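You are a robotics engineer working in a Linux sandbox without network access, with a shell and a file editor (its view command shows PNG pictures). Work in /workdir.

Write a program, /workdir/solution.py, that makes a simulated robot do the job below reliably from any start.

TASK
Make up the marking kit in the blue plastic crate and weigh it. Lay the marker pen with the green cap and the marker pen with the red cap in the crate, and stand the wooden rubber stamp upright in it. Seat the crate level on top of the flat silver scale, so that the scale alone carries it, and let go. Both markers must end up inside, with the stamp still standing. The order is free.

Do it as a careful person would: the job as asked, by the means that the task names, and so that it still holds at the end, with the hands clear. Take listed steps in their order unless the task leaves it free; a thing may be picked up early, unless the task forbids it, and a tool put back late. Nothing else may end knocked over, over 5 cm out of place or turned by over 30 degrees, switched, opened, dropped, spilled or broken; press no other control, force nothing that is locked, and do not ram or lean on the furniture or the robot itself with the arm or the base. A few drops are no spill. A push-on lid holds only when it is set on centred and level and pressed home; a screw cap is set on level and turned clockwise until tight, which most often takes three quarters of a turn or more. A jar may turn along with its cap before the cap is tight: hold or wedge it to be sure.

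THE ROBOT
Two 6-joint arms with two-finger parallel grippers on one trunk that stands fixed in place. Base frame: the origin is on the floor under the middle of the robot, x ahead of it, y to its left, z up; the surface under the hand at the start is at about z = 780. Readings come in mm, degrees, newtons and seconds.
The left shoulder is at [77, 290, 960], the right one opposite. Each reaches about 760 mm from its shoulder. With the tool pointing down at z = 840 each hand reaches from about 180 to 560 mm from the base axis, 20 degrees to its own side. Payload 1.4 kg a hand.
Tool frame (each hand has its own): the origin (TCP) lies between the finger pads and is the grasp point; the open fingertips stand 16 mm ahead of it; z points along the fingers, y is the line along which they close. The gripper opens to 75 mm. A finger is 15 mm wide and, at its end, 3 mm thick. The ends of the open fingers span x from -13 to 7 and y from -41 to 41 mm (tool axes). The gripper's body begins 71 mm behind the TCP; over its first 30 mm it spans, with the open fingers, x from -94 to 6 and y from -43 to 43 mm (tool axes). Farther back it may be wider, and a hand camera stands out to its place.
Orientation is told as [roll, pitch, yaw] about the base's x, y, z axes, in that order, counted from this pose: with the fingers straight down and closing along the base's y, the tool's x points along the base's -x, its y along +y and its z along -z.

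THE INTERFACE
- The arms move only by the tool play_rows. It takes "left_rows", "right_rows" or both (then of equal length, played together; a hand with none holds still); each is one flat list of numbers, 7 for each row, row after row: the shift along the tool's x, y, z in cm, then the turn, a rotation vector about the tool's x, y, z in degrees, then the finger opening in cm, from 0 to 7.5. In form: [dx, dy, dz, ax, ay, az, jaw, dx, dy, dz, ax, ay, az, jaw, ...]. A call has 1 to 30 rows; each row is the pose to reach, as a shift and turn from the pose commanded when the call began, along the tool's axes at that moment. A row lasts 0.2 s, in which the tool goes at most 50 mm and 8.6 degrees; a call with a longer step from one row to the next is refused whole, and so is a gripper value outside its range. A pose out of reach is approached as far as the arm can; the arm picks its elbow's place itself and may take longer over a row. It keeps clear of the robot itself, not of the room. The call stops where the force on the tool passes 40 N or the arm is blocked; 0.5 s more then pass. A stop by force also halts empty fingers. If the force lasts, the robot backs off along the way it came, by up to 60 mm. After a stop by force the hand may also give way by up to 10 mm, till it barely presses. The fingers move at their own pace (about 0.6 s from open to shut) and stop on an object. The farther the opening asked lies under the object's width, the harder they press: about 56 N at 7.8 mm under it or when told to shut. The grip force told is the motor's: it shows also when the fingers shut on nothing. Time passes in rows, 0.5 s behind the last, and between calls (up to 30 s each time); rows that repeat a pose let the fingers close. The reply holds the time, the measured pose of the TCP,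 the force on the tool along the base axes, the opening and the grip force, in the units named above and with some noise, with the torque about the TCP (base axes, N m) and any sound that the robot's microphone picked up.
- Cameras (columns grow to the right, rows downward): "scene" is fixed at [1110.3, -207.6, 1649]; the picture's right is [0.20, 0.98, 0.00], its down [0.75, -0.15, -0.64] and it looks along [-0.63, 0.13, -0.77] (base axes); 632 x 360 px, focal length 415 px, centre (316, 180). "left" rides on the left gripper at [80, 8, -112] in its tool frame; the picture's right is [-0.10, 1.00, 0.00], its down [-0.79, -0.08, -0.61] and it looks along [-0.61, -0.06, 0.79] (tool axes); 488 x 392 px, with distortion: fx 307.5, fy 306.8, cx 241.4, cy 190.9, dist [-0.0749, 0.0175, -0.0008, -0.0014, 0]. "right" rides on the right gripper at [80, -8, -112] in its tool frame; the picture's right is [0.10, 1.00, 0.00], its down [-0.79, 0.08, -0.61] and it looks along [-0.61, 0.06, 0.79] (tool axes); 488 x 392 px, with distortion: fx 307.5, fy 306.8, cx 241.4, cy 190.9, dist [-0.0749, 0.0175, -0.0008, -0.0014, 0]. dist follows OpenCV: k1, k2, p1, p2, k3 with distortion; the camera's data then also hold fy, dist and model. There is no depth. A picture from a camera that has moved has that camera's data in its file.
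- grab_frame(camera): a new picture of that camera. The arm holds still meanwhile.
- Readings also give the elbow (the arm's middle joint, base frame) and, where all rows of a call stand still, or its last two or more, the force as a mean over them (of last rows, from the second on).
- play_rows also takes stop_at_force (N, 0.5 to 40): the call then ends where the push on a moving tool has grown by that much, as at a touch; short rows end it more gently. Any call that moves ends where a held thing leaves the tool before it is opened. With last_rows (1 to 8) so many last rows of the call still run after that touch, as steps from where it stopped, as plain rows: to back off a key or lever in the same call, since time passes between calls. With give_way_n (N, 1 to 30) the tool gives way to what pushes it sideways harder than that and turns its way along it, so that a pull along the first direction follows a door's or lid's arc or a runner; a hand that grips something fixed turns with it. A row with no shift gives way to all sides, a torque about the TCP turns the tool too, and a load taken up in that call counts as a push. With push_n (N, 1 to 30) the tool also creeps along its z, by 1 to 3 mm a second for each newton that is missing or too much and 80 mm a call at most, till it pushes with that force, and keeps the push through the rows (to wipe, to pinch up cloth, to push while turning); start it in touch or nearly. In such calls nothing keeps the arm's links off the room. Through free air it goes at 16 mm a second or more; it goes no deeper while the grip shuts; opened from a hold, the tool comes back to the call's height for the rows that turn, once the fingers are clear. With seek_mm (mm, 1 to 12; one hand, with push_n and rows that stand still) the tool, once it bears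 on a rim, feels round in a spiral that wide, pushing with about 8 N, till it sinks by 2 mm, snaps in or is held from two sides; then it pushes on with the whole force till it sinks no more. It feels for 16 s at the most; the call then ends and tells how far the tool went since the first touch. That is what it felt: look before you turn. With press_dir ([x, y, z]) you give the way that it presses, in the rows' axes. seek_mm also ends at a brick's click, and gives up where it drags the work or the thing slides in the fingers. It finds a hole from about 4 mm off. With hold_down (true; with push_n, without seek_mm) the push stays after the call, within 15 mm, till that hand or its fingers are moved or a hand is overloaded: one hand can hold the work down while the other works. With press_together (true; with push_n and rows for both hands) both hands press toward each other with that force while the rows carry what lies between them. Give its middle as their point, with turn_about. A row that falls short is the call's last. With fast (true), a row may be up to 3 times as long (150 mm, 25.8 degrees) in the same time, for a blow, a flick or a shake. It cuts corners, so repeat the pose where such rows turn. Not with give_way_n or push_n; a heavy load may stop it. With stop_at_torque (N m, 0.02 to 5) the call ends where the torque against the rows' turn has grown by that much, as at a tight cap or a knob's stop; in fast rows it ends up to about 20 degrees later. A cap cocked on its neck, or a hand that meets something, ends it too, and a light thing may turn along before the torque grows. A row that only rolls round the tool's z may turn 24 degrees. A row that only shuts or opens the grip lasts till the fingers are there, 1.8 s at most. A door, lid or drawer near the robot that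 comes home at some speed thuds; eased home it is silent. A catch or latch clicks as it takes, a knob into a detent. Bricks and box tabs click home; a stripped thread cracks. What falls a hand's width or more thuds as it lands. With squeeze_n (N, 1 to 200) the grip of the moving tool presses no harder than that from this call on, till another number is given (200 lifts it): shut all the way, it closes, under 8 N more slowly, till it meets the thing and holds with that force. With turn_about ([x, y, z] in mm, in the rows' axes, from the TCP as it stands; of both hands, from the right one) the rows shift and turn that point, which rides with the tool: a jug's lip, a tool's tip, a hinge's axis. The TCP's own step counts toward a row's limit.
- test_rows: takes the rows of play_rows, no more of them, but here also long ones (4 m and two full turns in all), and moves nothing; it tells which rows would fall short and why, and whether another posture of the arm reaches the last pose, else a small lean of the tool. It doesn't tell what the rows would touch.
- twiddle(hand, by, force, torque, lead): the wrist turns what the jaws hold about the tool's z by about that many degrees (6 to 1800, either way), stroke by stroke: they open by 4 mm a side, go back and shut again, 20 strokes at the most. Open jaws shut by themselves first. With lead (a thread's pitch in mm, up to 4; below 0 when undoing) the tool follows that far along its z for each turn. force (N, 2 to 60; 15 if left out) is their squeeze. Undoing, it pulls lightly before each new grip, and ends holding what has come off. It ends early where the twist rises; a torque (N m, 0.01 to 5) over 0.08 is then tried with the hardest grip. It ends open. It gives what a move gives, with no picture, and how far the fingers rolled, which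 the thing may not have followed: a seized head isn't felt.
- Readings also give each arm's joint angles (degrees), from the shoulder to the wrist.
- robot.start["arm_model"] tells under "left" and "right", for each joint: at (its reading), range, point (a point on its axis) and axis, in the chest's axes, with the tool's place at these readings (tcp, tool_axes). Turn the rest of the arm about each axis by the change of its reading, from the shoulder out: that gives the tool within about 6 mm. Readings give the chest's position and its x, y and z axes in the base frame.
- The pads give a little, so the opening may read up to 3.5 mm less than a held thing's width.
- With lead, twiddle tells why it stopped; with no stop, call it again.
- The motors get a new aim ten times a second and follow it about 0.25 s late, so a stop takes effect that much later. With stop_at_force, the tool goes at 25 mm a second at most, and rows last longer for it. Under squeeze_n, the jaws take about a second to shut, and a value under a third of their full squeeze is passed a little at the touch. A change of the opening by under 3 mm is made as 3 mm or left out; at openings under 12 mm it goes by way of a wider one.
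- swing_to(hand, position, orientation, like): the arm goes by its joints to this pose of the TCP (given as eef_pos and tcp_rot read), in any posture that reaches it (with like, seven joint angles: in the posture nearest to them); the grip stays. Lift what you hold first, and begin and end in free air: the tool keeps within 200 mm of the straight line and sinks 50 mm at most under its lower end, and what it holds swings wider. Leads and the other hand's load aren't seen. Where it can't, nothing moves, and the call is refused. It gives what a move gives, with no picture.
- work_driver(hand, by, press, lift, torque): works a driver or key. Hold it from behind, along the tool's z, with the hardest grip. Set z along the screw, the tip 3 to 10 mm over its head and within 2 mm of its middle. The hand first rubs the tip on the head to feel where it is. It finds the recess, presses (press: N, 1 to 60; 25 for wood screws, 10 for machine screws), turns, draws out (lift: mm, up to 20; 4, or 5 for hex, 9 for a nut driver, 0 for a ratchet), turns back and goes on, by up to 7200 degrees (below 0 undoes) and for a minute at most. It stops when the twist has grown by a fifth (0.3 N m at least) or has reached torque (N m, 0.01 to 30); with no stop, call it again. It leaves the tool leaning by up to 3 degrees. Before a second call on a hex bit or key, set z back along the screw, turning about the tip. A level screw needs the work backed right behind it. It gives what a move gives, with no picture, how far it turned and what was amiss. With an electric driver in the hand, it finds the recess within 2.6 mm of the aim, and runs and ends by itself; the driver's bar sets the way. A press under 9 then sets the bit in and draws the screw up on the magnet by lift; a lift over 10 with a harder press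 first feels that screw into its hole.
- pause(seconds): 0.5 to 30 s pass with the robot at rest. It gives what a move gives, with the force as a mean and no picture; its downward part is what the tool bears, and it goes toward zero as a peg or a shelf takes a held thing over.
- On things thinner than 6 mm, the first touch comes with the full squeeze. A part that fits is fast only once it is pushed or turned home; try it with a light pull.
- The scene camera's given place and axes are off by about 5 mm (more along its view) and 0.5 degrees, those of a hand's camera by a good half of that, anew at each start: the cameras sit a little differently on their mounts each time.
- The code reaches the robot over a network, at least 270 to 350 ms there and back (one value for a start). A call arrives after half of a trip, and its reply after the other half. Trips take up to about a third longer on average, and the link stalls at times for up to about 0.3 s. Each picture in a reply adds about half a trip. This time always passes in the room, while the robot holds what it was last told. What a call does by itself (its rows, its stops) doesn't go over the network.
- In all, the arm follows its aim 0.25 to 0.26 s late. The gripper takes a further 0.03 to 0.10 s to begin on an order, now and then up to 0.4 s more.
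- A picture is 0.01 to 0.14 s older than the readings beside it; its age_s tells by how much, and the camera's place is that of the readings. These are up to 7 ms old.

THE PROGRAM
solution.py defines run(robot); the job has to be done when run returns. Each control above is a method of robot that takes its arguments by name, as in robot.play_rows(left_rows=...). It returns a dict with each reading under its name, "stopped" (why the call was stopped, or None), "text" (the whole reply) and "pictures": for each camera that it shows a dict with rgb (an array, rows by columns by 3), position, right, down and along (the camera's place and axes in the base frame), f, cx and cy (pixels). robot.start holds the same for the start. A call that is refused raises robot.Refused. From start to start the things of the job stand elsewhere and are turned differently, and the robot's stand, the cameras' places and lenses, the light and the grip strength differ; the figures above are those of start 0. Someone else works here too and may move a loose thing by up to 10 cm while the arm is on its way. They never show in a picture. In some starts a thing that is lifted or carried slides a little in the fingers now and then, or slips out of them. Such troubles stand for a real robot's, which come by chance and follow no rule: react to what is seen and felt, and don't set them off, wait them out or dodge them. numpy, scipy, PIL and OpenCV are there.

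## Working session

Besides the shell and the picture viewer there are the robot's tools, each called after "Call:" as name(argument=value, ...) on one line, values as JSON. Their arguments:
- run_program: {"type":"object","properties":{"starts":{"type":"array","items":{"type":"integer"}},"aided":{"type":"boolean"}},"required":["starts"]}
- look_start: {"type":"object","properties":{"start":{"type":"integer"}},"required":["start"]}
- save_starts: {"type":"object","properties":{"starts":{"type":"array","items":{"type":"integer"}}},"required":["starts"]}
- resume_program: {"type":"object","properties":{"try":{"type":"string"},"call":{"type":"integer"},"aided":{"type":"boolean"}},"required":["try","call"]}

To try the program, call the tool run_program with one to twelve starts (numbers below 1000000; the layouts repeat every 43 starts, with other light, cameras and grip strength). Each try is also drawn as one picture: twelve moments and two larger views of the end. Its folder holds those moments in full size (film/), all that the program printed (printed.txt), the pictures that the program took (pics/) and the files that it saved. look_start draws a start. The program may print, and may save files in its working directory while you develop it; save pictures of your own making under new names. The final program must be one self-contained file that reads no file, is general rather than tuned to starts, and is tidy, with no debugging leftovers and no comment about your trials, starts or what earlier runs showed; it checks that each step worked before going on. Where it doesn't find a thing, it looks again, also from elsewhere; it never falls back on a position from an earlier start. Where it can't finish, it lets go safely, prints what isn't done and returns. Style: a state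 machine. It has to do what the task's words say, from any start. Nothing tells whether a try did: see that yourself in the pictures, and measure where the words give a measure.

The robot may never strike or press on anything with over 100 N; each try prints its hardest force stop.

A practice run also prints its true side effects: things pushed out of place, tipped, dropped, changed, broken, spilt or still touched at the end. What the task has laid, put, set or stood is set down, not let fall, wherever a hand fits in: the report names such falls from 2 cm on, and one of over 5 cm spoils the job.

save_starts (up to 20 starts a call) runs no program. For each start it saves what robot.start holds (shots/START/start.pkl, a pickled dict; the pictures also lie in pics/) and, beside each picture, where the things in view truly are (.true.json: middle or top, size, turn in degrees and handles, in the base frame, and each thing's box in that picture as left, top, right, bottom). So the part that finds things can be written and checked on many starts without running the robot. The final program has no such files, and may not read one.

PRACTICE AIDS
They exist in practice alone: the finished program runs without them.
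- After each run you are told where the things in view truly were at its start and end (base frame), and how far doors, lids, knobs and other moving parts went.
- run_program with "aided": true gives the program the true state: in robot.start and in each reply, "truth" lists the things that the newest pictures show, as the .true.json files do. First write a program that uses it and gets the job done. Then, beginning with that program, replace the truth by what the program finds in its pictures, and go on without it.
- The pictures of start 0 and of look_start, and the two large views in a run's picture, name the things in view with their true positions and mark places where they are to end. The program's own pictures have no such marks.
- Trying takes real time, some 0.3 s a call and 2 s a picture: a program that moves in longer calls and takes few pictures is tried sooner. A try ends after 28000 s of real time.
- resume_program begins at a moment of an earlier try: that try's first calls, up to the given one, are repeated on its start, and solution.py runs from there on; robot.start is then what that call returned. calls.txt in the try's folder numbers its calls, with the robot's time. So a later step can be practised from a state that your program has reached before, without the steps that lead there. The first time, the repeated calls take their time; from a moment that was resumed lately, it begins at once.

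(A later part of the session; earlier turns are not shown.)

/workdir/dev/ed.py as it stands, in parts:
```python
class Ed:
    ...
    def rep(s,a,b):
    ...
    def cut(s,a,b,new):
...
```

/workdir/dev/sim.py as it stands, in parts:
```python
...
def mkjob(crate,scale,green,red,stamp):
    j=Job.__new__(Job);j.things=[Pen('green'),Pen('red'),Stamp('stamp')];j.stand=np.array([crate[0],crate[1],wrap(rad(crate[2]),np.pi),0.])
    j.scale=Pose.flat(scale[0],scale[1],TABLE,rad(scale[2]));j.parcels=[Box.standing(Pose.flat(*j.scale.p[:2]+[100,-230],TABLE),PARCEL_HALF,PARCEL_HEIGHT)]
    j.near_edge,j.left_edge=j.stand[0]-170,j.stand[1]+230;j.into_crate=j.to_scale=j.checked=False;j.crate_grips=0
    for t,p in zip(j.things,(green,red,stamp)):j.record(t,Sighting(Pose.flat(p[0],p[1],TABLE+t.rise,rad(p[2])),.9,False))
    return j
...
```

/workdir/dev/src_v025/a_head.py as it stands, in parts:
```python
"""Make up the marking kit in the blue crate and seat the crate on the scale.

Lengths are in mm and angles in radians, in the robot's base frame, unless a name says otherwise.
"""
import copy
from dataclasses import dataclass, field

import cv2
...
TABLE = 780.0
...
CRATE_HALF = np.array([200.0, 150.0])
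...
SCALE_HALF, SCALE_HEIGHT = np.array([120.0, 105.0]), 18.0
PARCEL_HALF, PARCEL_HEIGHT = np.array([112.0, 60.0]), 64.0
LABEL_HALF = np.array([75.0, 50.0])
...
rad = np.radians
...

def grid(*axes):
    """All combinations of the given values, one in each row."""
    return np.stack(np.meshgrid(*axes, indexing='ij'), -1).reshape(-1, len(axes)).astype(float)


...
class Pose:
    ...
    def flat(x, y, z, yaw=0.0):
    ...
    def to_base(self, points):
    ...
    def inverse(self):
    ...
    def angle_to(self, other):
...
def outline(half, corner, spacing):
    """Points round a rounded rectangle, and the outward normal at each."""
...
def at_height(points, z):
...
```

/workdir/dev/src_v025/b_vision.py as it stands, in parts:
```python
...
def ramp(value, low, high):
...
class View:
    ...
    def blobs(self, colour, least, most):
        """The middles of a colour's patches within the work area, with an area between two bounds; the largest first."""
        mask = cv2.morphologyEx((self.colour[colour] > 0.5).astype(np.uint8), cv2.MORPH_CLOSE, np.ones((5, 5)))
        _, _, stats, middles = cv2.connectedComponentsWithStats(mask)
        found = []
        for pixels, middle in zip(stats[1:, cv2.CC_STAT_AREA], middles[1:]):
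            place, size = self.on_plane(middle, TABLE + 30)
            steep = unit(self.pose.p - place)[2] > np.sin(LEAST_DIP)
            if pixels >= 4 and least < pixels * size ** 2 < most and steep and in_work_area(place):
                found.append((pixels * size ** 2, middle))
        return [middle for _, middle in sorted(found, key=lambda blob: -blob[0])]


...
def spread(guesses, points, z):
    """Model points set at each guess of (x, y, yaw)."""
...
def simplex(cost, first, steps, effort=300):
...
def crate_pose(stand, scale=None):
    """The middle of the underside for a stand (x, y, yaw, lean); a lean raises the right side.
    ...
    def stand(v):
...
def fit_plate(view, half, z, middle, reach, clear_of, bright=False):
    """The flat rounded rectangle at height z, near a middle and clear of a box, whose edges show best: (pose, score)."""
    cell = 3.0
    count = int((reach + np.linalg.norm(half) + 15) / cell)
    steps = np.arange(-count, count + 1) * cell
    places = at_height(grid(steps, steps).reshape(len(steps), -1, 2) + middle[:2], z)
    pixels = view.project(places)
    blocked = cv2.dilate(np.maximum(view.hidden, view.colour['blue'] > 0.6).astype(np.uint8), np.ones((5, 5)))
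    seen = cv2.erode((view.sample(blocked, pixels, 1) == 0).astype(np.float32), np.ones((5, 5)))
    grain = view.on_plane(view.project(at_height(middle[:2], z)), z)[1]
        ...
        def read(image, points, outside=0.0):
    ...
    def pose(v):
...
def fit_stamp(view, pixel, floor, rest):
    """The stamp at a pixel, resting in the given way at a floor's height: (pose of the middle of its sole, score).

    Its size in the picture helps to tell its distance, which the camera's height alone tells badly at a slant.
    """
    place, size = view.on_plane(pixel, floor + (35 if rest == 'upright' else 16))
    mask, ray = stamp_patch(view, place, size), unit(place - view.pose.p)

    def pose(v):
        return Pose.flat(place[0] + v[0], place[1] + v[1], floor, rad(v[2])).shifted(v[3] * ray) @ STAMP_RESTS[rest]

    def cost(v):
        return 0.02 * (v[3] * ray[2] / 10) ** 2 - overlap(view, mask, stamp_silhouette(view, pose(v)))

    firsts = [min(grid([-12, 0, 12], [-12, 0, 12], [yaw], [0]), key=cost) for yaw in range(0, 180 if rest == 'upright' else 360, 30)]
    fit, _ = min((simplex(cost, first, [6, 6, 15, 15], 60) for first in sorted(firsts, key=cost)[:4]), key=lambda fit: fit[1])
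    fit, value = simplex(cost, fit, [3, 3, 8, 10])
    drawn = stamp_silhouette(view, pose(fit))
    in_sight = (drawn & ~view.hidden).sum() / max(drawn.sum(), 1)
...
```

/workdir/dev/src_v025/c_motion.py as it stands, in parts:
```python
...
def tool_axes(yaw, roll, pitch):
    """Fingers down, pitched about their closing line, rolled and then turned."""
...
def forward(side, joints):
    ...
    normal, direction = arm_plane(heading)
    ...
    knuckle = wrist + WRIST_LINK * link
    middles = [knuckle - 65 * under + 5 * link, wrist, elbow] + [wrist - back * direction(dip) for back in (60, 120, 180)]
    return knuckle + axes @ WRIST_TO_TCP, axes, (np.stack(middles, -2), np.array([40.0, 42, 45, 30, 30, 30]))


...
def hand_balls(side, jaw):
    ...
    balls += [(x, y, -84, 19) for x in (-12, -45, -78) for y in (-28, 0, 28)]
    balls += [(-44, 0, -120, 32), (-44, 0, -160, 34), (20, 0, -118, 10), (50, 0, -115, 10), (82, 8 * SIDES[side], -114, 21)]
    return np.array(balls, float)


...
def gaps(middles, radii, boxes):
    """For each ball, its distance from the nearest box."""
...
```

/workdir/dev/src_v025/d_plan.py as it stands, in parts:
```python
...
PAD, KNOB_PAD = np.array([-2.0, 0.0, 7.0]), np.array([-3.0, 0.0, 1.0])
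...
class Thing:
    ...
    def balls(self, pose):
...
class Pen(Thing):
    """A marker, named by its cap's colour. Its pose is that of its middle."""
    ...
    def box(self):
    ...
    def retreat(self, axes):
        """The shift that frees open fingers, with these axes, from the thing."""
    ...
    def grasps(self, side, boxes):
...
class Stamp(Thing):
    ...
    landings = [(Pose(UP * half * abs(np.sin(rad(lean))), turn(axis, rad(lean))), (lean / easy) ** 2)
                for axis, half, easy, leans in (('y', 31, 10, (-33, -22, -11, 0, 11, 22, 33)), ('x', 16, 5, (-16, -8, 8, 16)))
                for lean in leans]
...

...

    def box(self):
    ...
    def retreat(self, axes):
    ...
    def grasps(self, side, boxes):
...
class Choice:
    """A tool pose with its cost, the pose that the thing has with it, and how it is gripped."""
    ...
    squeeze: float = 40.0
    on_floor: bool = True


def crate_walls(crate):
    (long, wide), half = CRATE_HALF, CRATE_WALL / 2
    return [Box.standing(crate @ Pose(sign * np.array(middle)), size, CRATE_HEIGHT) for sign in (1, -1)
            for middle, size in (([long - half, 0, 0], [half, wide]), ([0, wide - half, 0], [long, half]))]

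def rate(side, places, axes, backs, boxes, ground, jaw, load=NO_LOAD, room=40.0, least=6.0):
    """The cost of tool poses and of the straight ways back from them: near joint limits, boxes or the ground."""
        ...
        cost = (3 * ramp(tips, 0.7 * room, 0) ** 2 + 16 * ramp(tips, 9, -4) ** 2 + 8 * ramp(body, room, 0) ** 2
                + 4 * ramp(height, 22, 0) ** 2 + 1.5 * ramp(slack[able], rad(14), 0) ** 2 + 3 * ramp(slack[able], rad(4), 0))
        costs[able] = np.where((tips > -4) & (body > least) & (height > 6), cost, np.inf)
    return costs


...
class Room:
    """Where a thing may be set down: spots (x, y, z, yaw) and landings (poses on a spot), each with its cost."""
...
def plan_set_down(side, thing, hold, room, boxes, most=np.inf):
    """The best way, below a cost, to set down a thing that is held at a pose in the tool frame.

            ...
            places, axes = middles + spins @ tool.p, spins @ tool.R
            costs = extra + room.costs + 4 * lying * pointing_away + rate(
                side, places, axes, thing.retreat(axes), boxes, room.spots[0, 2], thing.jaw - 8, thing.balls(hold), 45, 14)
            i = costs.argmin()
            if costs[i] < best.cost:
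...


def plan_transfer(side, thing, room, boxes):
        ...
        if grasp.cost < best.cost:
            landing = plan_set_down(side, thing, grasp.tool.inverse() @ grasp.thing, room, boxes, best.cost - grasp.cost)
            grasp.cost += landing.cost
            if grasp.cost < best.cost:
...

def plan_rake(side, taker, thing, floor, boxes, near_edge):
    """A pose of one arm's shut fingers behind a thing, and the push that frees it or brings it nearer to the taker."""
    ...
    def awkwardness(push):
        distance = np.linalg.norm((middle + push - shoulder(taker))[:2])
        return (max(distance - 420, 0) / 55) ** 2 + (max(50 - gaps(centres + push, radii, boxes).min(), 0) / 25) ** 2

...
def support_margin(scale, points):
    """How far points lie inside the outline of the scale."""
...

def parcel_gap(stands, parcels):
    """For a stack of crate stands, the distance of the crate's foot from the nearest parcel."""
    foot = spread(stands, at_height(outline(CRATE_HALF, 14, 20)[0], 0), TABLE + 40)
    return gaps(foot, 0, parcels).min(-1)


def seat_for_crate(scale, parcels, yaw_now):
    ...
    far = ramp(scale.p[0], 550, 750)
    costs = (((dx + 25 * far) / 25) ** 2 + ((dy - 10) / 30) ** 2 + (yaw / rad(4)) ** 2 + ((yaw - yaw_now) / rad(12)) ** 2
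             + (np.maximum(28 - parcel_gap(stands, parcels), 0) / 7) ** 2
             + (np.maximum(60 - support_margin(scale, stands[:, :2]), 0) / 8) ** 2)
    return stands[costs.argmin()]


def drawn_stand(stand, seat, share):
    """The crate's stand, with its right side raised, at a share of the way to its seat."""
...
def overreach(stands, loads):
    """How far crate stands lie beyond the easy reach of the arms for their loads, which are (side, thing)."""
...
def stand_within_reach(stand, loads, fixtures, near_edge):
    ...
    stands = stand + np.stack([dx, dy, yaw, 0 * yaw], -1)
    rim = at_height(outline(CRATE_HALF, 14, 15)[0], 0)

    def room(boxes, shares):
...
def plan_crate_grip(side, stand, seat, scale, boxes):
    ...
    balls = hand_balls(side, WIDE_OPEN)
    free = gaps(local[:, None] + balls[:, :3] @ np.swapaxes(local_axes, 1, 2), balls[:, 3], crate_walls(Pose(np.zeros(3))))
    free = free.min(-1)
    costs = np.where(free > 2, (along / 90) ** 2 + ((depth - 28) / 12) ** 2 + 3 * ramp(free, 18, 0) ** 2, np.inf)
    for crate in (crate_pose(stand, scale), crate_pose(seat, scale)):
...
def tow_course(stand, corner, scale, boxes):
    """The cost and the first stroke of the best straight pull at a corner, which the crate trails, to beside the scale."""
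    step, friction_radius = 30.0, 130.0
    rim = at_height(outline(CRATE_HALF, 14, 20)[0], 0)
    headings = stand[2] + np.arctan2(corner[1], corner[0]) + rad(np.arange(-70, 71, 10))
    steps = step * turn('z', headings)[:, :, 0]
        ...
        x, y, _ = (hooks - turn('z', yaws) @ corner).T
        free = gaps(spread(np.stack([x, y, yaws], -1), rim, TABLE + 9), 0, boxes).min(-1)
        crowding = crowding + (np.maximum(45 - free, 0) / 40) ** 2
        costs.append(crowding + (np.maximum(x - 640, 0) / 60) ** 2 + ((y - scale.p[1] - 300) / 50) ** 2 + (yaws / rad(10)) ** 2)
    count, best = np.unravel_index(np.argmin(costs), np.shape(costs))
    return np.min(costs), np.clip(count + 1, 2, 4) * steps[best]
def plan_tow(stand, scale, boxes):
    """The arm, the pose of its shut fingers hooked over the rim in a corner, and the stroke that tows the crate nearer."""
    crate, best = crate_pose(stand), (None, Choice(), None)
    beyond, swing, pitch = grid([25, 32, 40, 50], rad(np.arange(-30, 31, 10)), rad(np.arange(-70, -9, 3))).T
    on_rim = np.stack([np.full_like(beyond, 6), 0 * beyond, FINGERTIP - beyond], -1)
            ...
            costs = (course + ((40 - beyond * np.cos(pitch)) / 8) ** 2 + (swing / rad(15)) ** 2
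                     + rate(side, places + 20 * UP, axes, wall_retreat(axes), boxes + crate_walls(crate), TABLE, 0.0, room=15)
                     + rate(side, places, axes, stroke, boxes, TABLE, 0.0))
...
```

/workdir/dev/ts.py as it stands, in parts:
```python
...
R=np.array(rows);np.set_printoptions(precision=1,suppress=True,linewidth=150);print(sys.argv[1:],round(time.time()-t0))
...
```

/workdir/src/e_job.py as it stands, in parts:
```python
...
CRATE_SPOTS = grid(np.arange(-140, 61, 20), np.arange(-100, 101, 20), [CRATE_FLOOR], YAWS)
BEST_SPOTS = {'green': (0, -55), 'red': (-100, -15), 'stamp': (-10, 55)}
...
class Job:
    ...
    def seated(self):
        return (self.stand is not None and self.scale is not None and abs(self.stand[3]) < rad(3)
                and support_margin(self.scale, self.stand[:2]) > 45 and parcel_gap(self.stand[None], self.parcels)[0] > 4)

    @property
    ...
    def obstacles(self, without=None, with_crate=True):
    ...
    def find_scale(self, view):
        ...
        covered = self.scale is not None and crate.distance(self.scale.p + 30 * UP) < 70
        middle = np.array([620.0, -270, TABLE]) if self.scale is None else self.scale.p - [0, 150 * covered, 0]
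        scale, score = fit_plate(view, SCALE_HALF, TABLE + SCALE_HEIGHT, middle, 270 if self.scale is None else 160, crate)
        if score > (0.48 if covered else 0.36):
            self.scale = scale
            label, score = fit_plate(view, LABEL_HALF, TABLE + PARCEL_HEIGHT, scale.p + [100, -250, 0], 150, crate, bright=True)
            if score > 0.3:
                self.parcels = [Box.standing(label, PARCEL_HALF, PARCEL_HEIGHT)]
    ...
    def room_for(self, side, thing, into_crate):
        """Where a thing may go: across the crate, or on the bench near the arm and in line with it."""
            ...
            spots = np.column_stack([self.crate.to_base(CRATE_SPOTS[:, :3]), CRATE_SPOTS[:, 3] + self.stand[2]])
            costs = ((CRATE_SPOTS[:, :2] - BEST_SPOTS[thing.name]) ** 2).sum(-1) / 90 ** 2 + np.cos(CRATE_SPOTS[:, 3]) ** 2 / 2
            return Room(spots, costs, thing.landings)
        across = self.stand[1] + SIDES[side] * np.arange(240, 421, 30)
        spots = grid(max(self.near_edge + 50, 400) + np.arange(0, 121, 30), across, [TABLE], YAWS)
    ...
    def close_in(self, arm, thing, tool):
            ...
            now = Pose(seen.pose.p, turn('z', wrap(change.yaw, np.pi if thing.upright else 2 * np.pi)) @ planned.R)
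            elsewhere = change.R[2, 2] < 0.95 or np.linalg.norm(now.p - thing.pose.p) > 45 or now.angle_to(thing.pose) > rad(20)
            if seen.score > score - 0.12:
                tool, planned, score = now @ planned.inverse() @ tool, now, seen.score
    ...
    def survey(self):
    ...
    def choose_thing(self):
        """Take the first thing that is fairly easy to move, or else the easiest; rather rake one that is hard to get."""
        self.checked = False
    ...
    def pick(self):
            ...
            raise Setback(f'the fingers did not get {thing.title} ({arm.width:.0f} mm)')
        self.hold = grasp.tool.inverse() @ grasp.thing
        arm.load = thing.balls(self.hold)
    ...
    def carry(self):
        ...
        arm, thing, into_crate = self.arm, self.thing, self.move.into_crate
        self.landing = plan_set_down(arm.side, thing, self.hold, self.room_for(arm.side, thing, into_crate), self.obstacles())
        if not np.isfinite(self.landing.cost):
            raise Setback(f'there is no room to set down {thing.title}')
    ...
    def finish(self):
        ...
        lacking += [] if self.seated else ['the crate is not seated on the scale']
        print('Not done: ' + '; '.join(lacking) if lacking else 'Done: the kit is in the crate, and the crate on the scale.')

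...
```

```bash
cd /workdir; cp -r src dev/src_v026; sed -i 's/j.crate_grips=0$/j.crate_grips=j.tows=0/' dev/sim.py; python3 dev/sim.py 0 5 10 12 > /tmp/before.txt; python3 dev/t6.py | tail -n +2 | sed 's/[0-9.]*s$//' >> /tmp/before.txt
python3 - <<'E'
import sys,re;sys.path.insert(0,'dev')
from ed import Ed
a=Ed('src/a_head.py')
a.rep('''"""Make up the marking kit in the blue crate and seat the crate on the scale.

''','''"""Make up the marking kit in the blue crate and seat the crate on the scale.

A state machine (Job) surveys the bench, decides on one step, does it and surveys again. It draws the crate within
easy reach, sets the markers and the stamp into it one by one under the hand cameras, tips the crate up by its right
wall, draws it onto the scale, and looks at the kit once more. After a setback it lets go and takes a new survey.

''')
a.rep('''def grid(*axes):''','''def excess(value, size):
    """A cost that is nothing up to zero, and grows with the square of what lies above."""
    return (np.maximum(value, 0) / size) ** 2


def grid(*axes):''')
b=Ed('src/b_vision.py')
b.rep('''"""The middles of a colour's patches within the work area, with an area between two bounds; the largest first."""''','''"""The middles of a colour's patches in the work area, with an area between two bounds; largest first."""''')
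b.rep('''"""The flat rounded rectangle at height z, near a middle and clear of a box, whose edges show best: (pose, score)."""''','''"""The rounded rectangle at height z, near a middle and clear of a box, whose edges show best: (pose, score)."""''')
b.cut("    firsts = [min(grid([-12, 0, 12]","    fit, value = simplex(cost, fit, [3, 3, 8","""    yaws = range(0, 180 if rest == 'upright' else 360, 30)
    firsts = sorted((min(grid([-12, 0, 12], [-12, 0, 12], [yaw], [0]), key=cost) for yaw in yaws), key=cost)[:4]
    fit, _ = min((simplex(cost, first, [6, 6, 15, 15], 60) for first in firsts), key=lambda fit: fit[1])
""")
c=Ed('src/c_motion.py')
c.rep("wrist, elbow] + [wrist - back * direction(dip) for back in (60, 120, 180)]","wrist, elbow]\n    middles += [wrist - back * direction(dip) for back in (60, 120, 180)]")
c.rep("(-44, 0, -160, 34), (20, 0, -118, 10),","(-44, 0, -160, 34)]\n    balls += [(20, 0, -118, 10),")
d=Ed('src/d_plan.py')
d.rep("for axis, half, easy, leans in (('y', 31, 10, (-33, -22, -11, 0, 11, 22, 33)), ('x', 16, 5, (-16, -8, 8, 16)))","for axis, half, easy, leans in (('y', 31, 10, range(-33, 34, 11)), ('x', 16, 5, (-16, -8, 8, 16)))")
d.rep("""                + 4 * ramp(height, 22, 0) ** 2 + 1.5 * ramp(slack[able], rad(14), 0) ** 2 + 3""","""                + 4 * ramp(height, 22, 0) ** 2
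                + 1.5 * ramp(slack[able], rad(14), 0) ** 2 + 3""")
d.rep("""            costs = extra + room.costs + 4 * lying * pointing_away + rate(
                side, places, axes, thing.retreat(axes), boxes, room.spots[0, 2], thing.jaw - 8, thing.balls(hold), 45, 14)
""","""            costs = (extra + room.costs + 4 * lying * pointing_away
                     + rate(side, places, axes, thing.retreat(axes), boxes, room.spots[0, 2], thing.jaw - 8,
                            load=thing.balls(hold), room=45, least=14))
""")
d.rep("""            landing = plan_set_down(side, thing, grasp.tool.inverse() @ grasp.thing, room, boxes, best.cost - grasp.cost)
""","""            landing = plan_set_down(side, thing, grasp.hold, room, boxes, best.cost - grasp.cost)
""")
d.rep("""    on_floor: bool = True
""",'''    on_floor: bool = True

    @property
    def hold(self):
        """The thing's pose in the tool frame."""
        return self.tool.inverse() @ self.thing
''')
d.rep("return (max(distance - 420, 0) / 55) ** 2 + (max(50 - gaps(centres + push, radii, boxes).min(), 0) / 25) ** 2","return excess(distance - 420, 55) + excess(50 - gaps(centres + push, radii, boxes).min(), 25)")
d.cut("    costs = (((dx + 25 * far)","    return stands[costs.argmin()]","""    costs = (((dx + 25 * far) / 25) ** 2 + ((dy - 10) / 30) ** 2 + (yaw / rad(4)) ** 2
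             + ((yaw - yaw_now) / rad(12)) ** 2 + excess(28 - parcel_gap(stands, parcels), 7)
             + excess(60 - support_margin(scale, stands[:, :2]), 8))
""")
d.rep('''def parcel_gap(stands, parcels):
    """For a stack of crate stands, the distance of the crate's foot from the nearest parcel."""
    foot = spread(stands, at_height(outline(CRATE_HALF, 14, 20)[0], 0), TABLE + 40)
    return gaps(foot, 0, parcels).min(-1)
''','''def crate_gap(stands, boxes):
    """For a stack of crate stands, the distance of the crate's foot from the nearest box."""
    foot = spread(stands, at_height(outline(CRATE_HALF, 14, 15)[0], 0), TABLE + 9)
    return gaps(foot, 0, boxes).min(-1)
''')
d.rep("parcel_gap(stands, parcels), 7","crate_gap(stands, parcels), 7")
d.cut("    rim = at_height(outline(CRATE_HALF, 14, 15)[0], 0)\n","    return stands[costs.argmin()]\n\n\ndef wall_retreat","""
    def room(boxes):
        return np.min([crate_gap(stand + share * (stands - stand), boxes) for share in (0.4, 0.7, 1)], 0)

    costs = (excess(overreach(stands, loads) + 15, 20) + (dx / 150) ** 2 + (dy / 40) ** 2
             + (stands[:, 2] / rad(12)) ** 2 + excess(near_edge + 80 - stands[:, 0], 5)
             + excess(35 - room(fixtures), 8))
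    for _, thing in loads:
        if thing.in_crate is None:
            free, free_now = room([thing.box()]), crate_gap(stand[None], [thing.box()])[0]
            costs += excess(65 - free, 18) + excess(min(50, free_now) - free, 3)
""")
d.rep("""    free = gaps(local[:, None] + balls[:, :3] @ np.swapaxes(local_axes, 1, 2), balls[:, 3], crate_walls(Pose(np.zeros(3))))
    free = free.min(-1)
""","""    middles = local[:, None] + balls[:, :3] @ np.swapaxes(local_axes, 1, 2)
    free = gaps(middles, balls[:, 3], crate_walls(Pose(np.zeros(3)))).min(-1)
""")
d.rep('''"""The cost and the first stroke of the best straight pull at a corner, which the crate trails, to beside the scale."""''','''"""The cost and first stroke of the best straight pull at a corner that trails the crate to beside the scale."""''')
d.rep("    rim = at_height(outline(CRATE_HALF, 14, 20)[0], 0)\n    headings","    headings")
d.cut("        free = gaps(spread(np.stack([x, y, yaws]","    count, best","""        crowding = crowding + excess(45 - crate_gap(np.stack([x, y, yaws], -1), boxes), 40)
        costs.append(crowding + excess(x - 640, 60) + ((y - scale.p[1] - 300) / 50) ** 2 + (yaws / rad(10)) ** 2)
""")
d.rep('''"""The arm, the pose of its shut fingers hooked over the rim in a corner, and the stroke that tows the crate nearer."""
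    crate, best = crate_pose(stand), (None, Choice(), None)
''','''"""The arm, the pose of its shut fingers hooked over the rim in a corner, and the stroke that tows the crate."""
    crate, best = crate_pose(stand), (None, Choice(), None)
    walls = crate_walls(crate)
''')
d.rep("boxes + crate_walls(crate), TABLE, 0.0, room=15)","boxes + walls, TABLE, 0.0, room=15)")
e=Ed('src/e_job.py')
e.rep("""                and support_margin(self.scale, self.stand[:2]) > 45 and parcel_gap(""","""                and support_margin(self.scale, self.stand[:2]) > 45
                and crate_gap(""")
e.cut("        middle = np.array([620.0, -270","        if score > (0.48","""        middle, reach = (SCALE_SIDE, 270) if self.scale is None else (self.scale.p - [0, 150 * covered, 0], 160)
        scale, score = fit_plate(view, SCALE_HALF, TABLE + SCALE_HEIGHT, middle, reach, crate)
""")
e.rep("""            label, score = fit_plate(view, LABEL_HALF, TABLE + PARCEL_HEIGHT, scale.p + [100, -250, 0], 150, crate, bright=True)
""","""            beside = scale.p + [100, -250, 0]
            label, score = fit_plate(view, LABEL_HALF, TABLE + PARCEL_HEIGHT, beside, 150, crate, bright=True)
""")
e.rep("YAWS = ","SCALE_SIDE = np.array([620.0, -270.0, TABLE])\nYAWS = ")
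e.rep("""            costs = ((CRATE_SPOTS[:, :2] - BEST_SPOTS[thing.name]) ** 2).sum(-1) / 90 ** 2 + np.cos(CRATE_SPOTS[:, 3]) ** 2 / 2
            return Room(spots, costs, thing.landings)
""","""            astray = np.linalg.norm(CRATE_SPOTS[:, :2] - BEST_SPOTS[thing.name], axis=-1)
            return Room(spots, (astray / 90) ** 2 + np.cos(CRATE_SPOTS[:, 3]) ** 2 / 2, thing.landings)
""".replace('astray','off'))
e.rep("""            elsewhere = change.R[2, 2] < 0.95 or np.linalg.norm(now.p - thing.pose.p) > 45 or now.angle_to(thing.pose) > rad(20)
""","""            elsewhere = (change.R[2, 2] < 0.95 or np.linalg.norm(now.p - thing.pose.p) > 45
                         or now.angle_to(thing.pose) > rad(20))
""")
e.rep('''"""Take the first thing that is fairly easy to move, or else the easiest; rather rake one that is hard to get."""''','''"""Take the first thing that is fairly easy to move, or else the easiest; rake one that is hard to get."""''')
e.rep("""        self.landing = plan_set_down(arm.side, thing, self.hold, self.room_for(arm.side, thing, into_crate), self.obstacles())
""","""        room = self.room_for(arm.side, thing, into_crate)
        self.landing = plan_set_down(arm.side, thing, self.hold, room, self.obstacles())
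""")
e.rep("self.hold = grasp.tool.inverse() @ grasp.thing","self.hold = grasp.hold")
e.rep("'Done: the kit is in the crate, and the crate on the scale.'","'Done: the packed crate is seated on the scale.'")
E
dev/build.sh;awk 'length>120 {print FILENAME":"FNR": "$0}' src/*.py; grep -n "np.maximum(.*, 0) /" src/*.py; python3 dev/sim.py 0 5 10 12 > /tmp/after.txt; python3 dev/t6.py | tail -n +2 | sed 's/[0-9.]*s$//' >> /tmp/after.txt; diff /tmp/before.txt /tmp/after.txt && echo same; cat /tmp/after.txt
```

```text
1722 solution.py
src/a_head.py:54:    return (np.maximum(value, 0) / size) ** 2
src/c_motion.py:110:        crowding = (np.maximum(45 - free, 0) / 20) ** 3
same
0 pull-130,-10:1 g1/0 r3/16r7 s4/30 SEAT1; 5 pull-140,0:1 g1/10 s9/23 r5/45r7 SEAT1; 10 pull-150,0:2 g2/0 r6/39r14 pull0,50:1 s8/38 SEAT1; 12 pull-160,0:2 g1/7 r5/38r7 s7/33 SEAT1; [952. 298. -48.   0.] left 24.9 [769. 343. 944.] local tip [-145.  -95.  159.] tilt 70 [ -64. -102.    0.] 
   gap holder 30.0 scale 200.0
[891. 272. -28.   0.] left 10.8 [701. 250. 935.] local tip [-149.  -99.  146.] tilt 55 [ -63. -102.    0.] 
   gap holder 28.0 scale 118.0
[812. 228. -12.   0.] left 7.6 [637. 149. 934.] local tip [-145. -105.  144.] tilt 52 [-70. -97.   0.] 
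   gap holder 124.0 scale 22.0
[723. 164.  -2.   0.]
pull-200,0:inf g4/0 r4/23r7 s2/22 SEAT2
```

Call:
run_program(starts=[131,139])

```text
start 131: the program ran to its end; ended at 321 s after 141 calls; force stops 0; side effects: none; picture: runs/027_start131/film.png
truly, at the start (base frame, mm): marker pen middle [405.0, -177.0, 789.0], turned -104.0 degrees; route crate top [560.0, 190.0, 792.0], turned 0.0 degrees; marker pen middle [600.0, 420.0, 789.0], turned 0.0 degrees; rubber stamp middle [486.0, 388.0, 819.0], turned 3.0 degrees; plastic crate middle [560.0, 190.0, 865.0], turned 0.0 degrees; kitchen scale middle [591.0, -108.0, 789.0], turned -82.0 degrees; kitchen scale tare button middle [511.0, -187.0, 799.0], slid to -0.0 (shut 0.0, open 2.0)
truly, at the end (base frame, mm): marker pen middle [580.0, 13.0, 819.0], turned -1.0 degrees; route crate top [593.0, -95.0, 810.0], turned 1.0 degrees; marker pen middle [572.0, 31.0, 820.0], turned 0.0 degrees; rubber stamp middle [471.0, -85.0, 849.0], turned 75.0 degrees; plastic crate middle [593.0, -94.0, 883.0], turned 1.0 degrees; kitchen scale middle [591.0, -108.0, 789.0], turned -82.0 degrees
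truly, parts that move: kitchen scale tare button slides from 0 (shut) to 2 (open) mm: -0 at the start, -0 to -0 on the way, -0 at the end; print key slides from 0 (shut) to 3 (open) mm: -0 at the start, -0 to -0 on the way, -0 at the end; printer lid turns from 0 (shut) to 105 (open) degrees: -0 at the start, -0 to -0 on the way, -0 at the end
Done: the packed crate is seated on the scale.

start 139: the program ran to its end; ended at 390 s after 181 calls; force stops 0; side effects: none; picture: runs/027_start139/film.png
truly, at the start (base frame, mm): marker pen middle [503.0, -394.0, 789.0], turned 111.0 degrees; route crate top [726.0, 15.0, 792.0], turned -170.0 degrees; marker pen middle [691.0, 248.0, 789.0], turned 24.0 degrees; rubber stamp middle [694.0, 349.0, 819.0], turned -27.0 degrees; plastic crate middle [726.0, 15.0, 865.0], turned -170.0 degrees; kitchen scale middle [768.0, -288.0, 789.0], turned 90.0 degrees
truly, at the end (base frame, mm): marker pen middle [755.0, -224.0, 818.0], turned -47.0 degrees; route crate top [750.0, -258.0, 810.0], turned 178.0 degrees; marker pen middle [690.0, -322.0, 819.0], turned -60.0 degrees; rubber stamp middle [805.0, -188.0, 849.0], turned -11.0 degrees; plastic crate middle [749.0, -258.0, 883.0], turned 178.0 degrees; kitchen scale middle [768.0, -288.0, 789.0], turned 90.0 degrees
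truly, parts that move: print key slides from 0 (shut) to 3 (open) mm: -0 at the start, -0 to -0 on the way, -0 at the end; printer lid turns from 0 (shut) to 105 (open) degrees: -0 at the start, -0 to -0 on the way, -0 at the end; kitchen scale tare button slides from 0 (shut) to 2 (open) mm: -0 at the start, -0 to 2 on the way, 2 at the end
Done: the packed crate is seated on the scale.
```

Call:
run_program(starts=[30,31,32,33,34,35,36])

```text
start 30: the program ran to its end; ended at 327 s after 174 calls; force stops 0; side effects: none; picture: runs/028_start30/film.png
truly, at the start (base frame, mm): marker pen middle [342.0, -416.0, 789.0], turned 116.0 degrees; route crate top [568.0, -100.0, 792.0], turned 0.0 degrees; marker pen middle [621.0, 137.0, 789.0], turned 62.0 degrees; rubber stamp middle [460.0, 109.0, 819.0], turned -130.0 degrees; plastic crate middle [568.0, -100.0, 865.0], turned 0.0 degrees; kitchen scale middle [642.0, -390.0, 789.0], turned 99.0 degrees
truly, at the end (base frame, mm): marker pen middle [619.0, -415.0, 818.0], turned -129.0 degrees; route crate top [628.0, -383.0, 810.0], turned 0.0 degrees; marker pen middle [558.0, -302.0, 818.0], turned -135.0 degrees; rubber stamp middle [552.0, -429.0, 849.0], turned 103.0 degrees; plastic crate middle [627.0, -383.0, 883.0], turned 0.0 degrees; kitchen scale middle [642.0, -390.0, 789.0], turned 99.0 degrees
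truly, parts that move: kitchen scale tare button slides from 0 (shut) to 2 (open) mm: -0 at the start, -0 to -0 on the way, -0 at the end
Done: the packed crate is seated on the scale.

start 31: the program ran to its end; ended at 360 s after 160 calls; force stops 0; side effects: none; picture: runs/028_start31/film.png
truly, at the start (base frame, mm): marker pen middle [414.0, -276.0, 789.0], turned -111.0 degrees; route crate top [740.0, -66.0, 792.0], turned -180.0 degrees; marker pen middle [792.0, 249.0, 789.0], turned 143.0 degrees; rubber stamp middle [525.0, 228.0, 819.0], turned -147.0 degrees; plastic crate middle [740.0, -66.0, 865.0], turned -180.0 degrees; kitchen scale middle [707.0, -361.0, 789.0], turned -180.0 degrees
truly, at the end (base frame, mm): marker pen middle [668.0, -253.0, 818.0], turned -147.0 degrees; route crate top [690.0, -336.0, 810.0], turned 179.0 degrees; marker pen middle [792.0, 249.0, 789.0], turned 143.0 degrees; rubber stamp middle [655.0, -217.0, 849.0], turned 179.0 degrees; plastic crate middle [690.0, -336.0, 883.0], turned 179.0 degrees; kitchen scale middle [707.0, -361.0, 789.0], turned -180.0 degrees
truly, parts that move: print key slides from 0 (shut) to 3 (open) mm: -0 at the start, -0 to -0 on the way, -0 at the end; printer lid turns from 0 (shut) to 105 (open) degrees: -0 at the start, -0 to -0 on the way, -0 at the end
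Setback in rake: the red marker is out of reach
Setback in rake: the red marker is out of reach
Setback in rake: the red marker is out of reach
Not done: the red marker is not in the crate as it should be

start 32: the program ran to its end; ended at 335 s after 172 calls; force stops 0; side effects: none; picture: runs/028_start32/film.png
truly, at the start (base frame, mm): marker pen middle [381.0, -358.0, 789.0], turned -58.0 degrees; route crate top [660.0, -31.0, 792.0], turned -4.0 degrees; marker pen middle [675.0, 251.0, 789.0], turned -105.0 degrees; rubber stamp middle [404.0, 222.0, 819.0], turned -43.0 degrees; plastic crate middle [660.0, -31.0, 865.0], turned -4.0 degrees; kitchen scale middle [683.0, -354.0, 789.0], turned 101.0 degrees
truly, at the end (base frame, mm): marker pen middle [681.0, -309.0, 818.0], turned 141.0 degrees; route crate top [662.0, -329.0, 810.0], turned -3.0 degrees; marker pen middle [561.0, -326.0, 820.0], turned 57.0 degrees; rubber stamp middle [723.0, -290.0, 849.0], turned 11.0 degrees; plastic crate middle [662.0, -329.0, 883.0], turned -3.0 degrees; kitchen scale middle [683.0, -354.0, 789.0], turned 101.0 degrees
truly, parts that move: kitchen scale tare button slides from 0 (shut) to 2 (open) mm: -0 at the start, -0 to -0 on the way, -0 at the end
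Done: the packed crate is seated on the scale.

start 33: the program ran to its end; ended at 260 s after 127 calls; force stops 0; side effects: none; picture: runs/028_start33/film.png
truly, at the start (base frame, mm): marker pen middle [354.0, -177.0, 789.0], turned 61.0 degrees; route crate top [510.0, 57.0, 792.0], turned 0.0 degrees; marker pen middle [652.0, 305.0, 789.0], turned -41.0 degrees; rubber stamp middle [436.0, 396.0, 819.0], turned 34.0 degrees; plastic crate middle [510.0, 57.0, 865.0], turned 0.0 degrees; kitchen scale middle [551.0, -248.0, 789.0], turned 4.0 degrees
truly, at the end (base frame, mm): marker pen middle [640.0, -125.0, 818.0], turned -2.0 degrees; route crate top [563.0, -219.0, 810.0], turned 0.0 degrees; marker pen middle [432.0, -269.0, 820.0], turned -103.0 degrees; rubber stamp middle [619.0, -101.0, 849.0], turned -1.0 degrees; plastic crate middle [563.0, -219.0, 883.0], turned 0.0 degrees; kitchen scale middle [551.0, -248.0, 789.0], turned 4.0 degrees
truly, parts that move: print key slides from 0 (shut) to 3 (open) mm: -0 at the start, -0 to -0 on the way, -0 at the end; kitchen scale tare button slides from 0 (shut) to 2 (open) mm: -0 at the start, -0 to -0 on the way, -0 at the end; printer lid turns from 0 (shut) to 105 (open) degrees: -0 at the start, -0 to -0 on the way, -0 at the end
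Done: the packed crate is seated on the scale.

start 34: the program ran to its end; ended at 347 s after 160 calls; force stops 0; side effects: none; picture: runs/028_start34/film.png
truly, at the start (base frame, mm): marker pen middle [390.0, -199.0, 789.0], turned -90.0 degrees; route crate top [560.0, 71.0, 792.0], turned 0.0 degrees; marker pen middle [651.0, 284.0, 789.0], turned 148.0 degrees; rubber stamp middle [404.0, 285.0, 819.0], turned 89.0 degrees; plastic crate middle [560.0, 71.0, 865.0], turned 0.0 degrees; kitchen scale middle [569.0, -236.0, 789.0], turned 103.0 degrees; kitchen scale tare button middle [642.0, -150.0, 799.0], slid to -0.0 (shut 0.0, open 2.0)
truly, at the end (base frame, mm): marker pen middle [635.0, -102.0, 818.0], turned 180.0 degrees; route crate top [571.0, -209.0, 810.0], turned -2.0 degrees; marker pen middle [598.0, -86.0, 818.0], turned 179.0 degrees; rubber stamp middle [445.0, -283.0, 849.0], turned 60.0 degrees; plastic crate middle [571.0, -209.0, 883.0], turned -2.0 degrees; kitchen scale middle [569.0, -236.0, 789.0], turned 103.0 degrees
truly, parts that move: kitchen scale tare button slides from 0 (shut) to 2 (open) mm: -0 at the start, -0 to 2 on the way, 2 at the end
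Setback in set_down: the left arm was stopped: stopped in row 12 (left hand): the held thing left the tool; the commanded pose is now the measured one
Done: the packed crate is seated on the scale.

start 35: the program ran to its end; ended at 388 s after 172 calls; force stops 0; side effects: none; picture: runs/028_start35/film.png
truly, at the start (base frame, mm): marker pen middle [406.0, -339.0, 789.0], turned 34.0 degrees; route crate top [725.0, -83.0, 792.0], turned 178.0 degrees; marker pen middle [748.0, 194.0, 789.0], turned 34.0 degrees; rubber stamp middle [534.0, 125.0, 819.0], turned 49.0 degrees; plastic crate middle [725.0, -83.0, 865.0], turned 178.0 degrees; kitchen scale middle [747.0, -408.0, 789.0], turned -85.0 degrees
truly, at the end (base frame, mm): marker pen middle [716.0, -389.0, 819.0], turned -60.0 degrees; route crate top [727.0, -383.0, 810.0], turned 180.0 degrees; marker pen middle [750.0, -257.0, 818.0], turned 0.0 degrees; rubber stamp middle [623.0, -367.0, 849.0], turned 63.0 degrees; plastic crate middle [727.0, -383.0, 883.0], turned 180.0 degrees; kitchen scale middle [747.0, -408.0, 789.0], turned -86.0 degrees
truly, parts that move: kitchen scale tare button slides from 0 (shut) to 2 (open) mm: -0 at the start, -0 to 2 on the way, 2 at the end; printer lid turns from 0 (shut) to 105 (open) degrees: -0 at the start, -0 to -0 on the way, -0 at the end
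Setback in lower_crate: the right arm was stopped: out of reach
Done: the packed crate is seated on the scale.

start 36: the program ran to its end; ended at 263 s after 120 calls; force stops 0; side effects: none; picture: runs/028_start36/film.png
truly, at the start (base frame, mm): marker pen middle [336.0, -295.0, 789.0], turned 77.0 degrees; route crate top [510.0, 58.0, 792.0], turned 0.0 degrees; marker pen middle [553.0, 237.0, 789.0], turned -178.0 degrees; rubber stamp middle [354.0, 390.0, 819.0], turned -91.0 degrees; plastic crate middle [510.0, 58.0, 865.0], turned 0.0 degrees; kitchen scale middle [522.0, -229.0, 789.0], turned -81.0 degrees; kitchen scale tare button middle [443.0, -310.0, 799.0], slid to -0.0 (shut 0.0, open 2.0)
truly, at the end (base frame, mm): marker pen middle [537.0, -194.0, 818.0], turned -25.0 degrees; route crate top [535.0, -221.0, 810.0], turned 0.0 degrees; marker pen middle [425.0, -258.0, 819.0], turned 89.0 degrees; rubber stamp middle [549.0, -132.0, 849.0], turned 44.0 degrees; plastic crate middle [535.0, -221.0, 883.0], turned 0.0 degrees; kitchen scale middle [522.0, -229.0, 789.0], turned -81.0 degrees
truly, parts that move: kitchen scale tare button slides from 0 (shut) to 2 (open) mm: -0 at the start, -0 to -0 on the way, -0 at the end; print key slides from 0 (shut) to 3 (open) mm: -0 at the start, -0 to -0 on the way, -0 at the end; printer lid turns from 0 (shut) to 105 (open) degrees: -0 at the start, -0 to -0 on the way, -0 at the end
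Done: the packed crate is seated on the scale.
```

View /workdir/runs/028_start31/film.png

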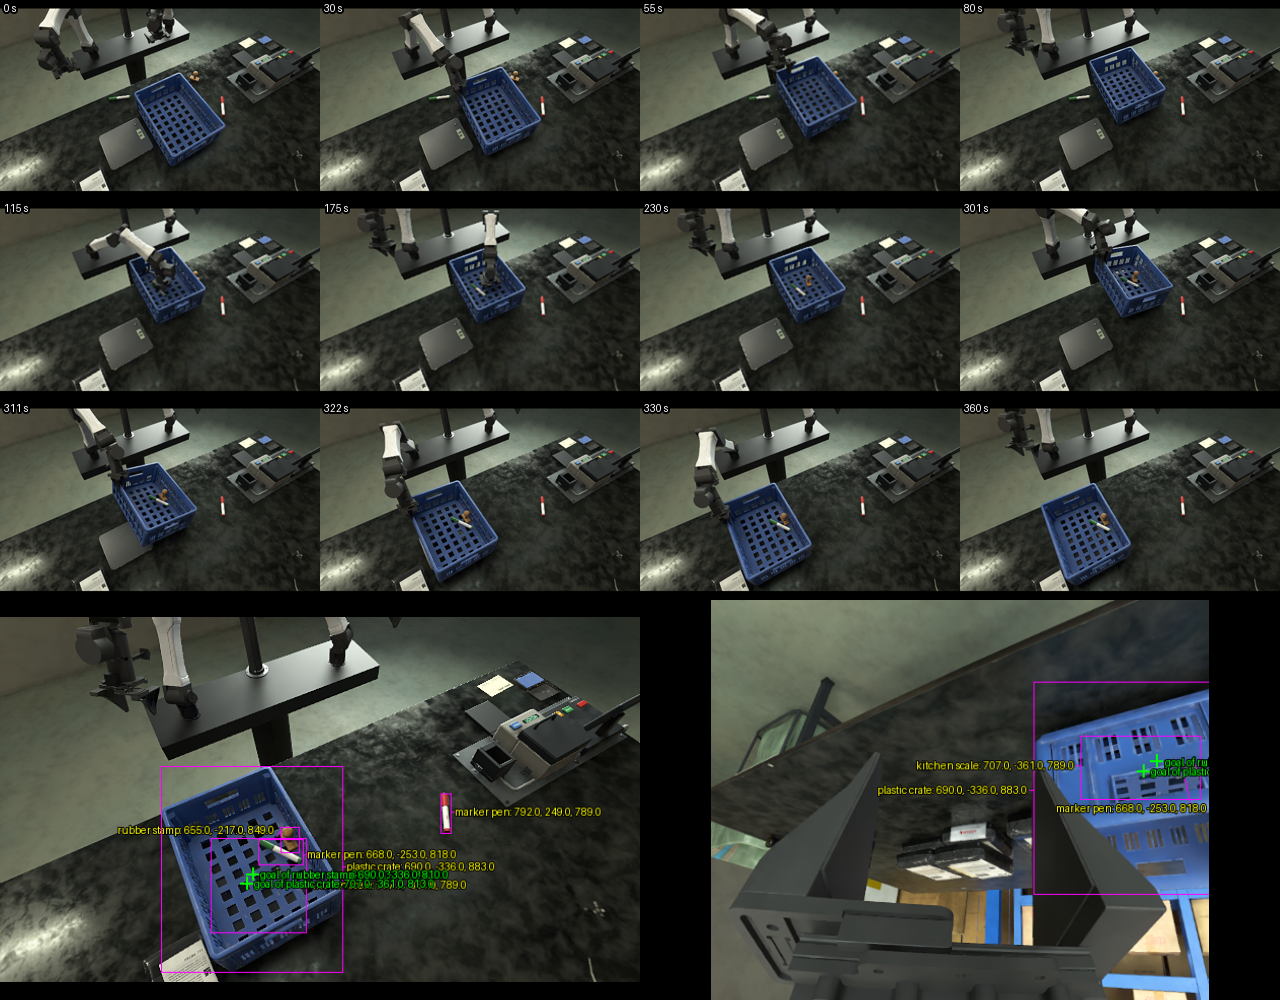

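```bash
cd /workdir; cp -r src dev/src_v028; ls runs/028_start31 runs/028_start31/pics | head -60 | tr '\n' ' '; head -5 runs/028_start31/calls.txt | cut -c1-300
```

```text
runs/028_start31: calls.txt film film.png pics printed.txt solution.py  runs/028_start31/pics: 000_left.json 000_left.png 000_right.json 000_right.png 000_scene.json 000_scene.png 001_scene.json 001_scene.png 007_scene.json 007_scene.png 011_scene.json 011_scene.png 017_scene.json 017_scene.png 019_scene.json 019_scene.png 021_scene.json 021_scene.png 023_scene.json 023_scene.png 031_scene.json 031_scene.png 035_scene.json 035_scene.png 041_scene.json 041_scene.png 043_scene.json 043_scene.png 045_scene.json 045_scene.png 053_scene.json 053_scene.png 057_right.json 057_right.png 060_right.json 060_right.png 070_scene.json 070_scene.png 078_right.json 078_right.png 082_scene.json 082_scene.png 086_left.json 086_left.png 088_left.json 088_left.png 102_scene.json 102_scene.png 110_left.json 110_left.png 114_scene.json 1 0.2 s grab_frame
2 4.6 s play_rows
3 5.7 s swing_to
4 8.5 s play_rows
5 9.5 s swing_to
```

Call:
save_starts(starts=[30,31,32,33,34,35,36,74,78])

```text
shots/30: start.pkl, pics/000_scene.true.json, pics/000_right.true.json, pics/000_left.true.json
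shots/31: start.pkl, pics/000_scene.true.json, pics/000_right.true.json, pics/000_left.true.json
shots/32: start.pkl, pics/000_scene.true.json, pics/000_right.true.json, pics/000_left.true.json
shots/33: start.pkl, pics/000_scene.true.json, pics/000_right.true.json, pics/000_left.true.json
shots/34: start.pkl, pics/000_scene.true.json, pics/000_right.true.json, pics/000_left.true.json
shots/35: start.pkl, pics/000_scene.true.json, pics/000_right.true.json, pics/000_left.true.json
shots/36: start.pkl, pics/000_scene.true.json, pics/000_right.true.json, pics/000_left.true.json
shots/74: start.pkl, pics/000_scene.true.json, pics/000_right.true.json, pics/000_left.true.json
shots/78: start.pkl, pics/000_scene.true.json, pics/000_right.true.json, pics/000_left.true.json
```

```bash
cd /workdir; cat > dev/t10.py <<'E'
exec(open('dev/hp.py').read())
def ext(side,thing,boxes,span=56,sk=36):
    along,flip,skew,roll,pitch=grid(np.array([-span,-48,-40,-20,0,20,40,48,span]),[0,np.pi],rad(np.arange(-sk,sk+1,12)),rad(np.arange(-28,29,7)),rad(np.arange(-60,-20,2.5))).T
    yaw=thing.pose.yaw+flip+skew;axes=tool_axes(yaw,roll,pitch);grips=np.outer(along,[1,0,0])
    places=thing.pose.to_base(grips)-axes@PAD
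    c=rate(side,places,axes,-thing.hover*axes[...,2],boxes,thing.pose.p[2]-thing.rise,thing.jaw)+1.6*(along/40)**2+(skew/rad(14))**2+2.4*(roll/rad(28))**2
    i=c.argmin()
    return '%4.0f a%3d s%3d r%3d p%3d'%(c[i],along[i],np.degrees(skew[i]),np.degrees(roll[i]),np.degrees(pitch[i])) if np.isfinite(c[i]) else '-'*23
for r in(670,690,705,720,735,750):
    o=[]
    for y in(0,20,33,50,70,90):
        t=Pen('red');t.pose=Pose.flat(60+r,300,789,rad(-y));g=t.grasps('left',[])
        rk=plan_rake('left','left',t,TABLE,[],400)[0].cost
        o.append('%s|%s|'%('G' if g else '.','R' if np.isfinite(rk) else '.')+ext('left',t,[]))
    print(r,' '.join(o))
E
python3 dev/t10.py; grep -n -B3 -A3 -i "reach" runs/028_start35/calls.txt | head -20
```

```text
670 G|R|   1 a-20 s  0 r  0 p-42 G|R|   1 a-20 s  0 r  7 p-42 G|R|   1 a-20 s  0 r 14 p-42 G|R|   2 a-20 s 12 r 14 p-45 G|R|   4 a  0 s 12 r 28 p-42 G|R|   8 a  0 s 24 r 28 p-45
690 G|R|   2 a-40 s  0 r  0 p-42 G|R|   2 a-20 s  0 r 14 p-45 G|R|   2 a-20 s  0 r 21 p-45 G|R|   3 a-20 s 12 r 21 p-45 G|R|   7 a-20 s 12 r 28 p-47 .|R|  11 a  0 s 36 r 28 p-47
705 G|R|   3 a-40 s  0 r  0 p-45 G|R|   3 a-40 s  0 r 14 p-45 G|R|   4 a-40 s  0 r 21 p-45 G|R|   5 a-40 s 12 r 21 p-45 G|R|   9 a-40 s 24 r 28 p-47 .|R|-----------------------
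720 G|R|   4 a-56 s  0 r  0 p-45 G|R|   4 a-40 s  0 r 21 p-45 G|R|   5 a-48 s  0 r 21 p-45 G|R|   7 a-40 s 12 r 28 p-47 .|R|  15 a-56 s 36 r 28 p-47 .|R|-----------------------
735 G|R|   6 a-56 s-12 r 14 p-47 G|R|   6 a-48 s  0 r 21 p-47 G|R|   6 a-40 s  0 r 28 p-47 .|R|   9 a-56 s 12 r 28 p-47 .|.|----------------------- .|.|-----------------------
750 .|.|  10 a-56 s-24 r 28 p-47 .|.|   8 a-56 s  0 r 28 p-47 .|.|   9 a-56 s  0 r 28 p-47 .|.|----------------------- .|.|----------------------- .|.|-----------------------
```

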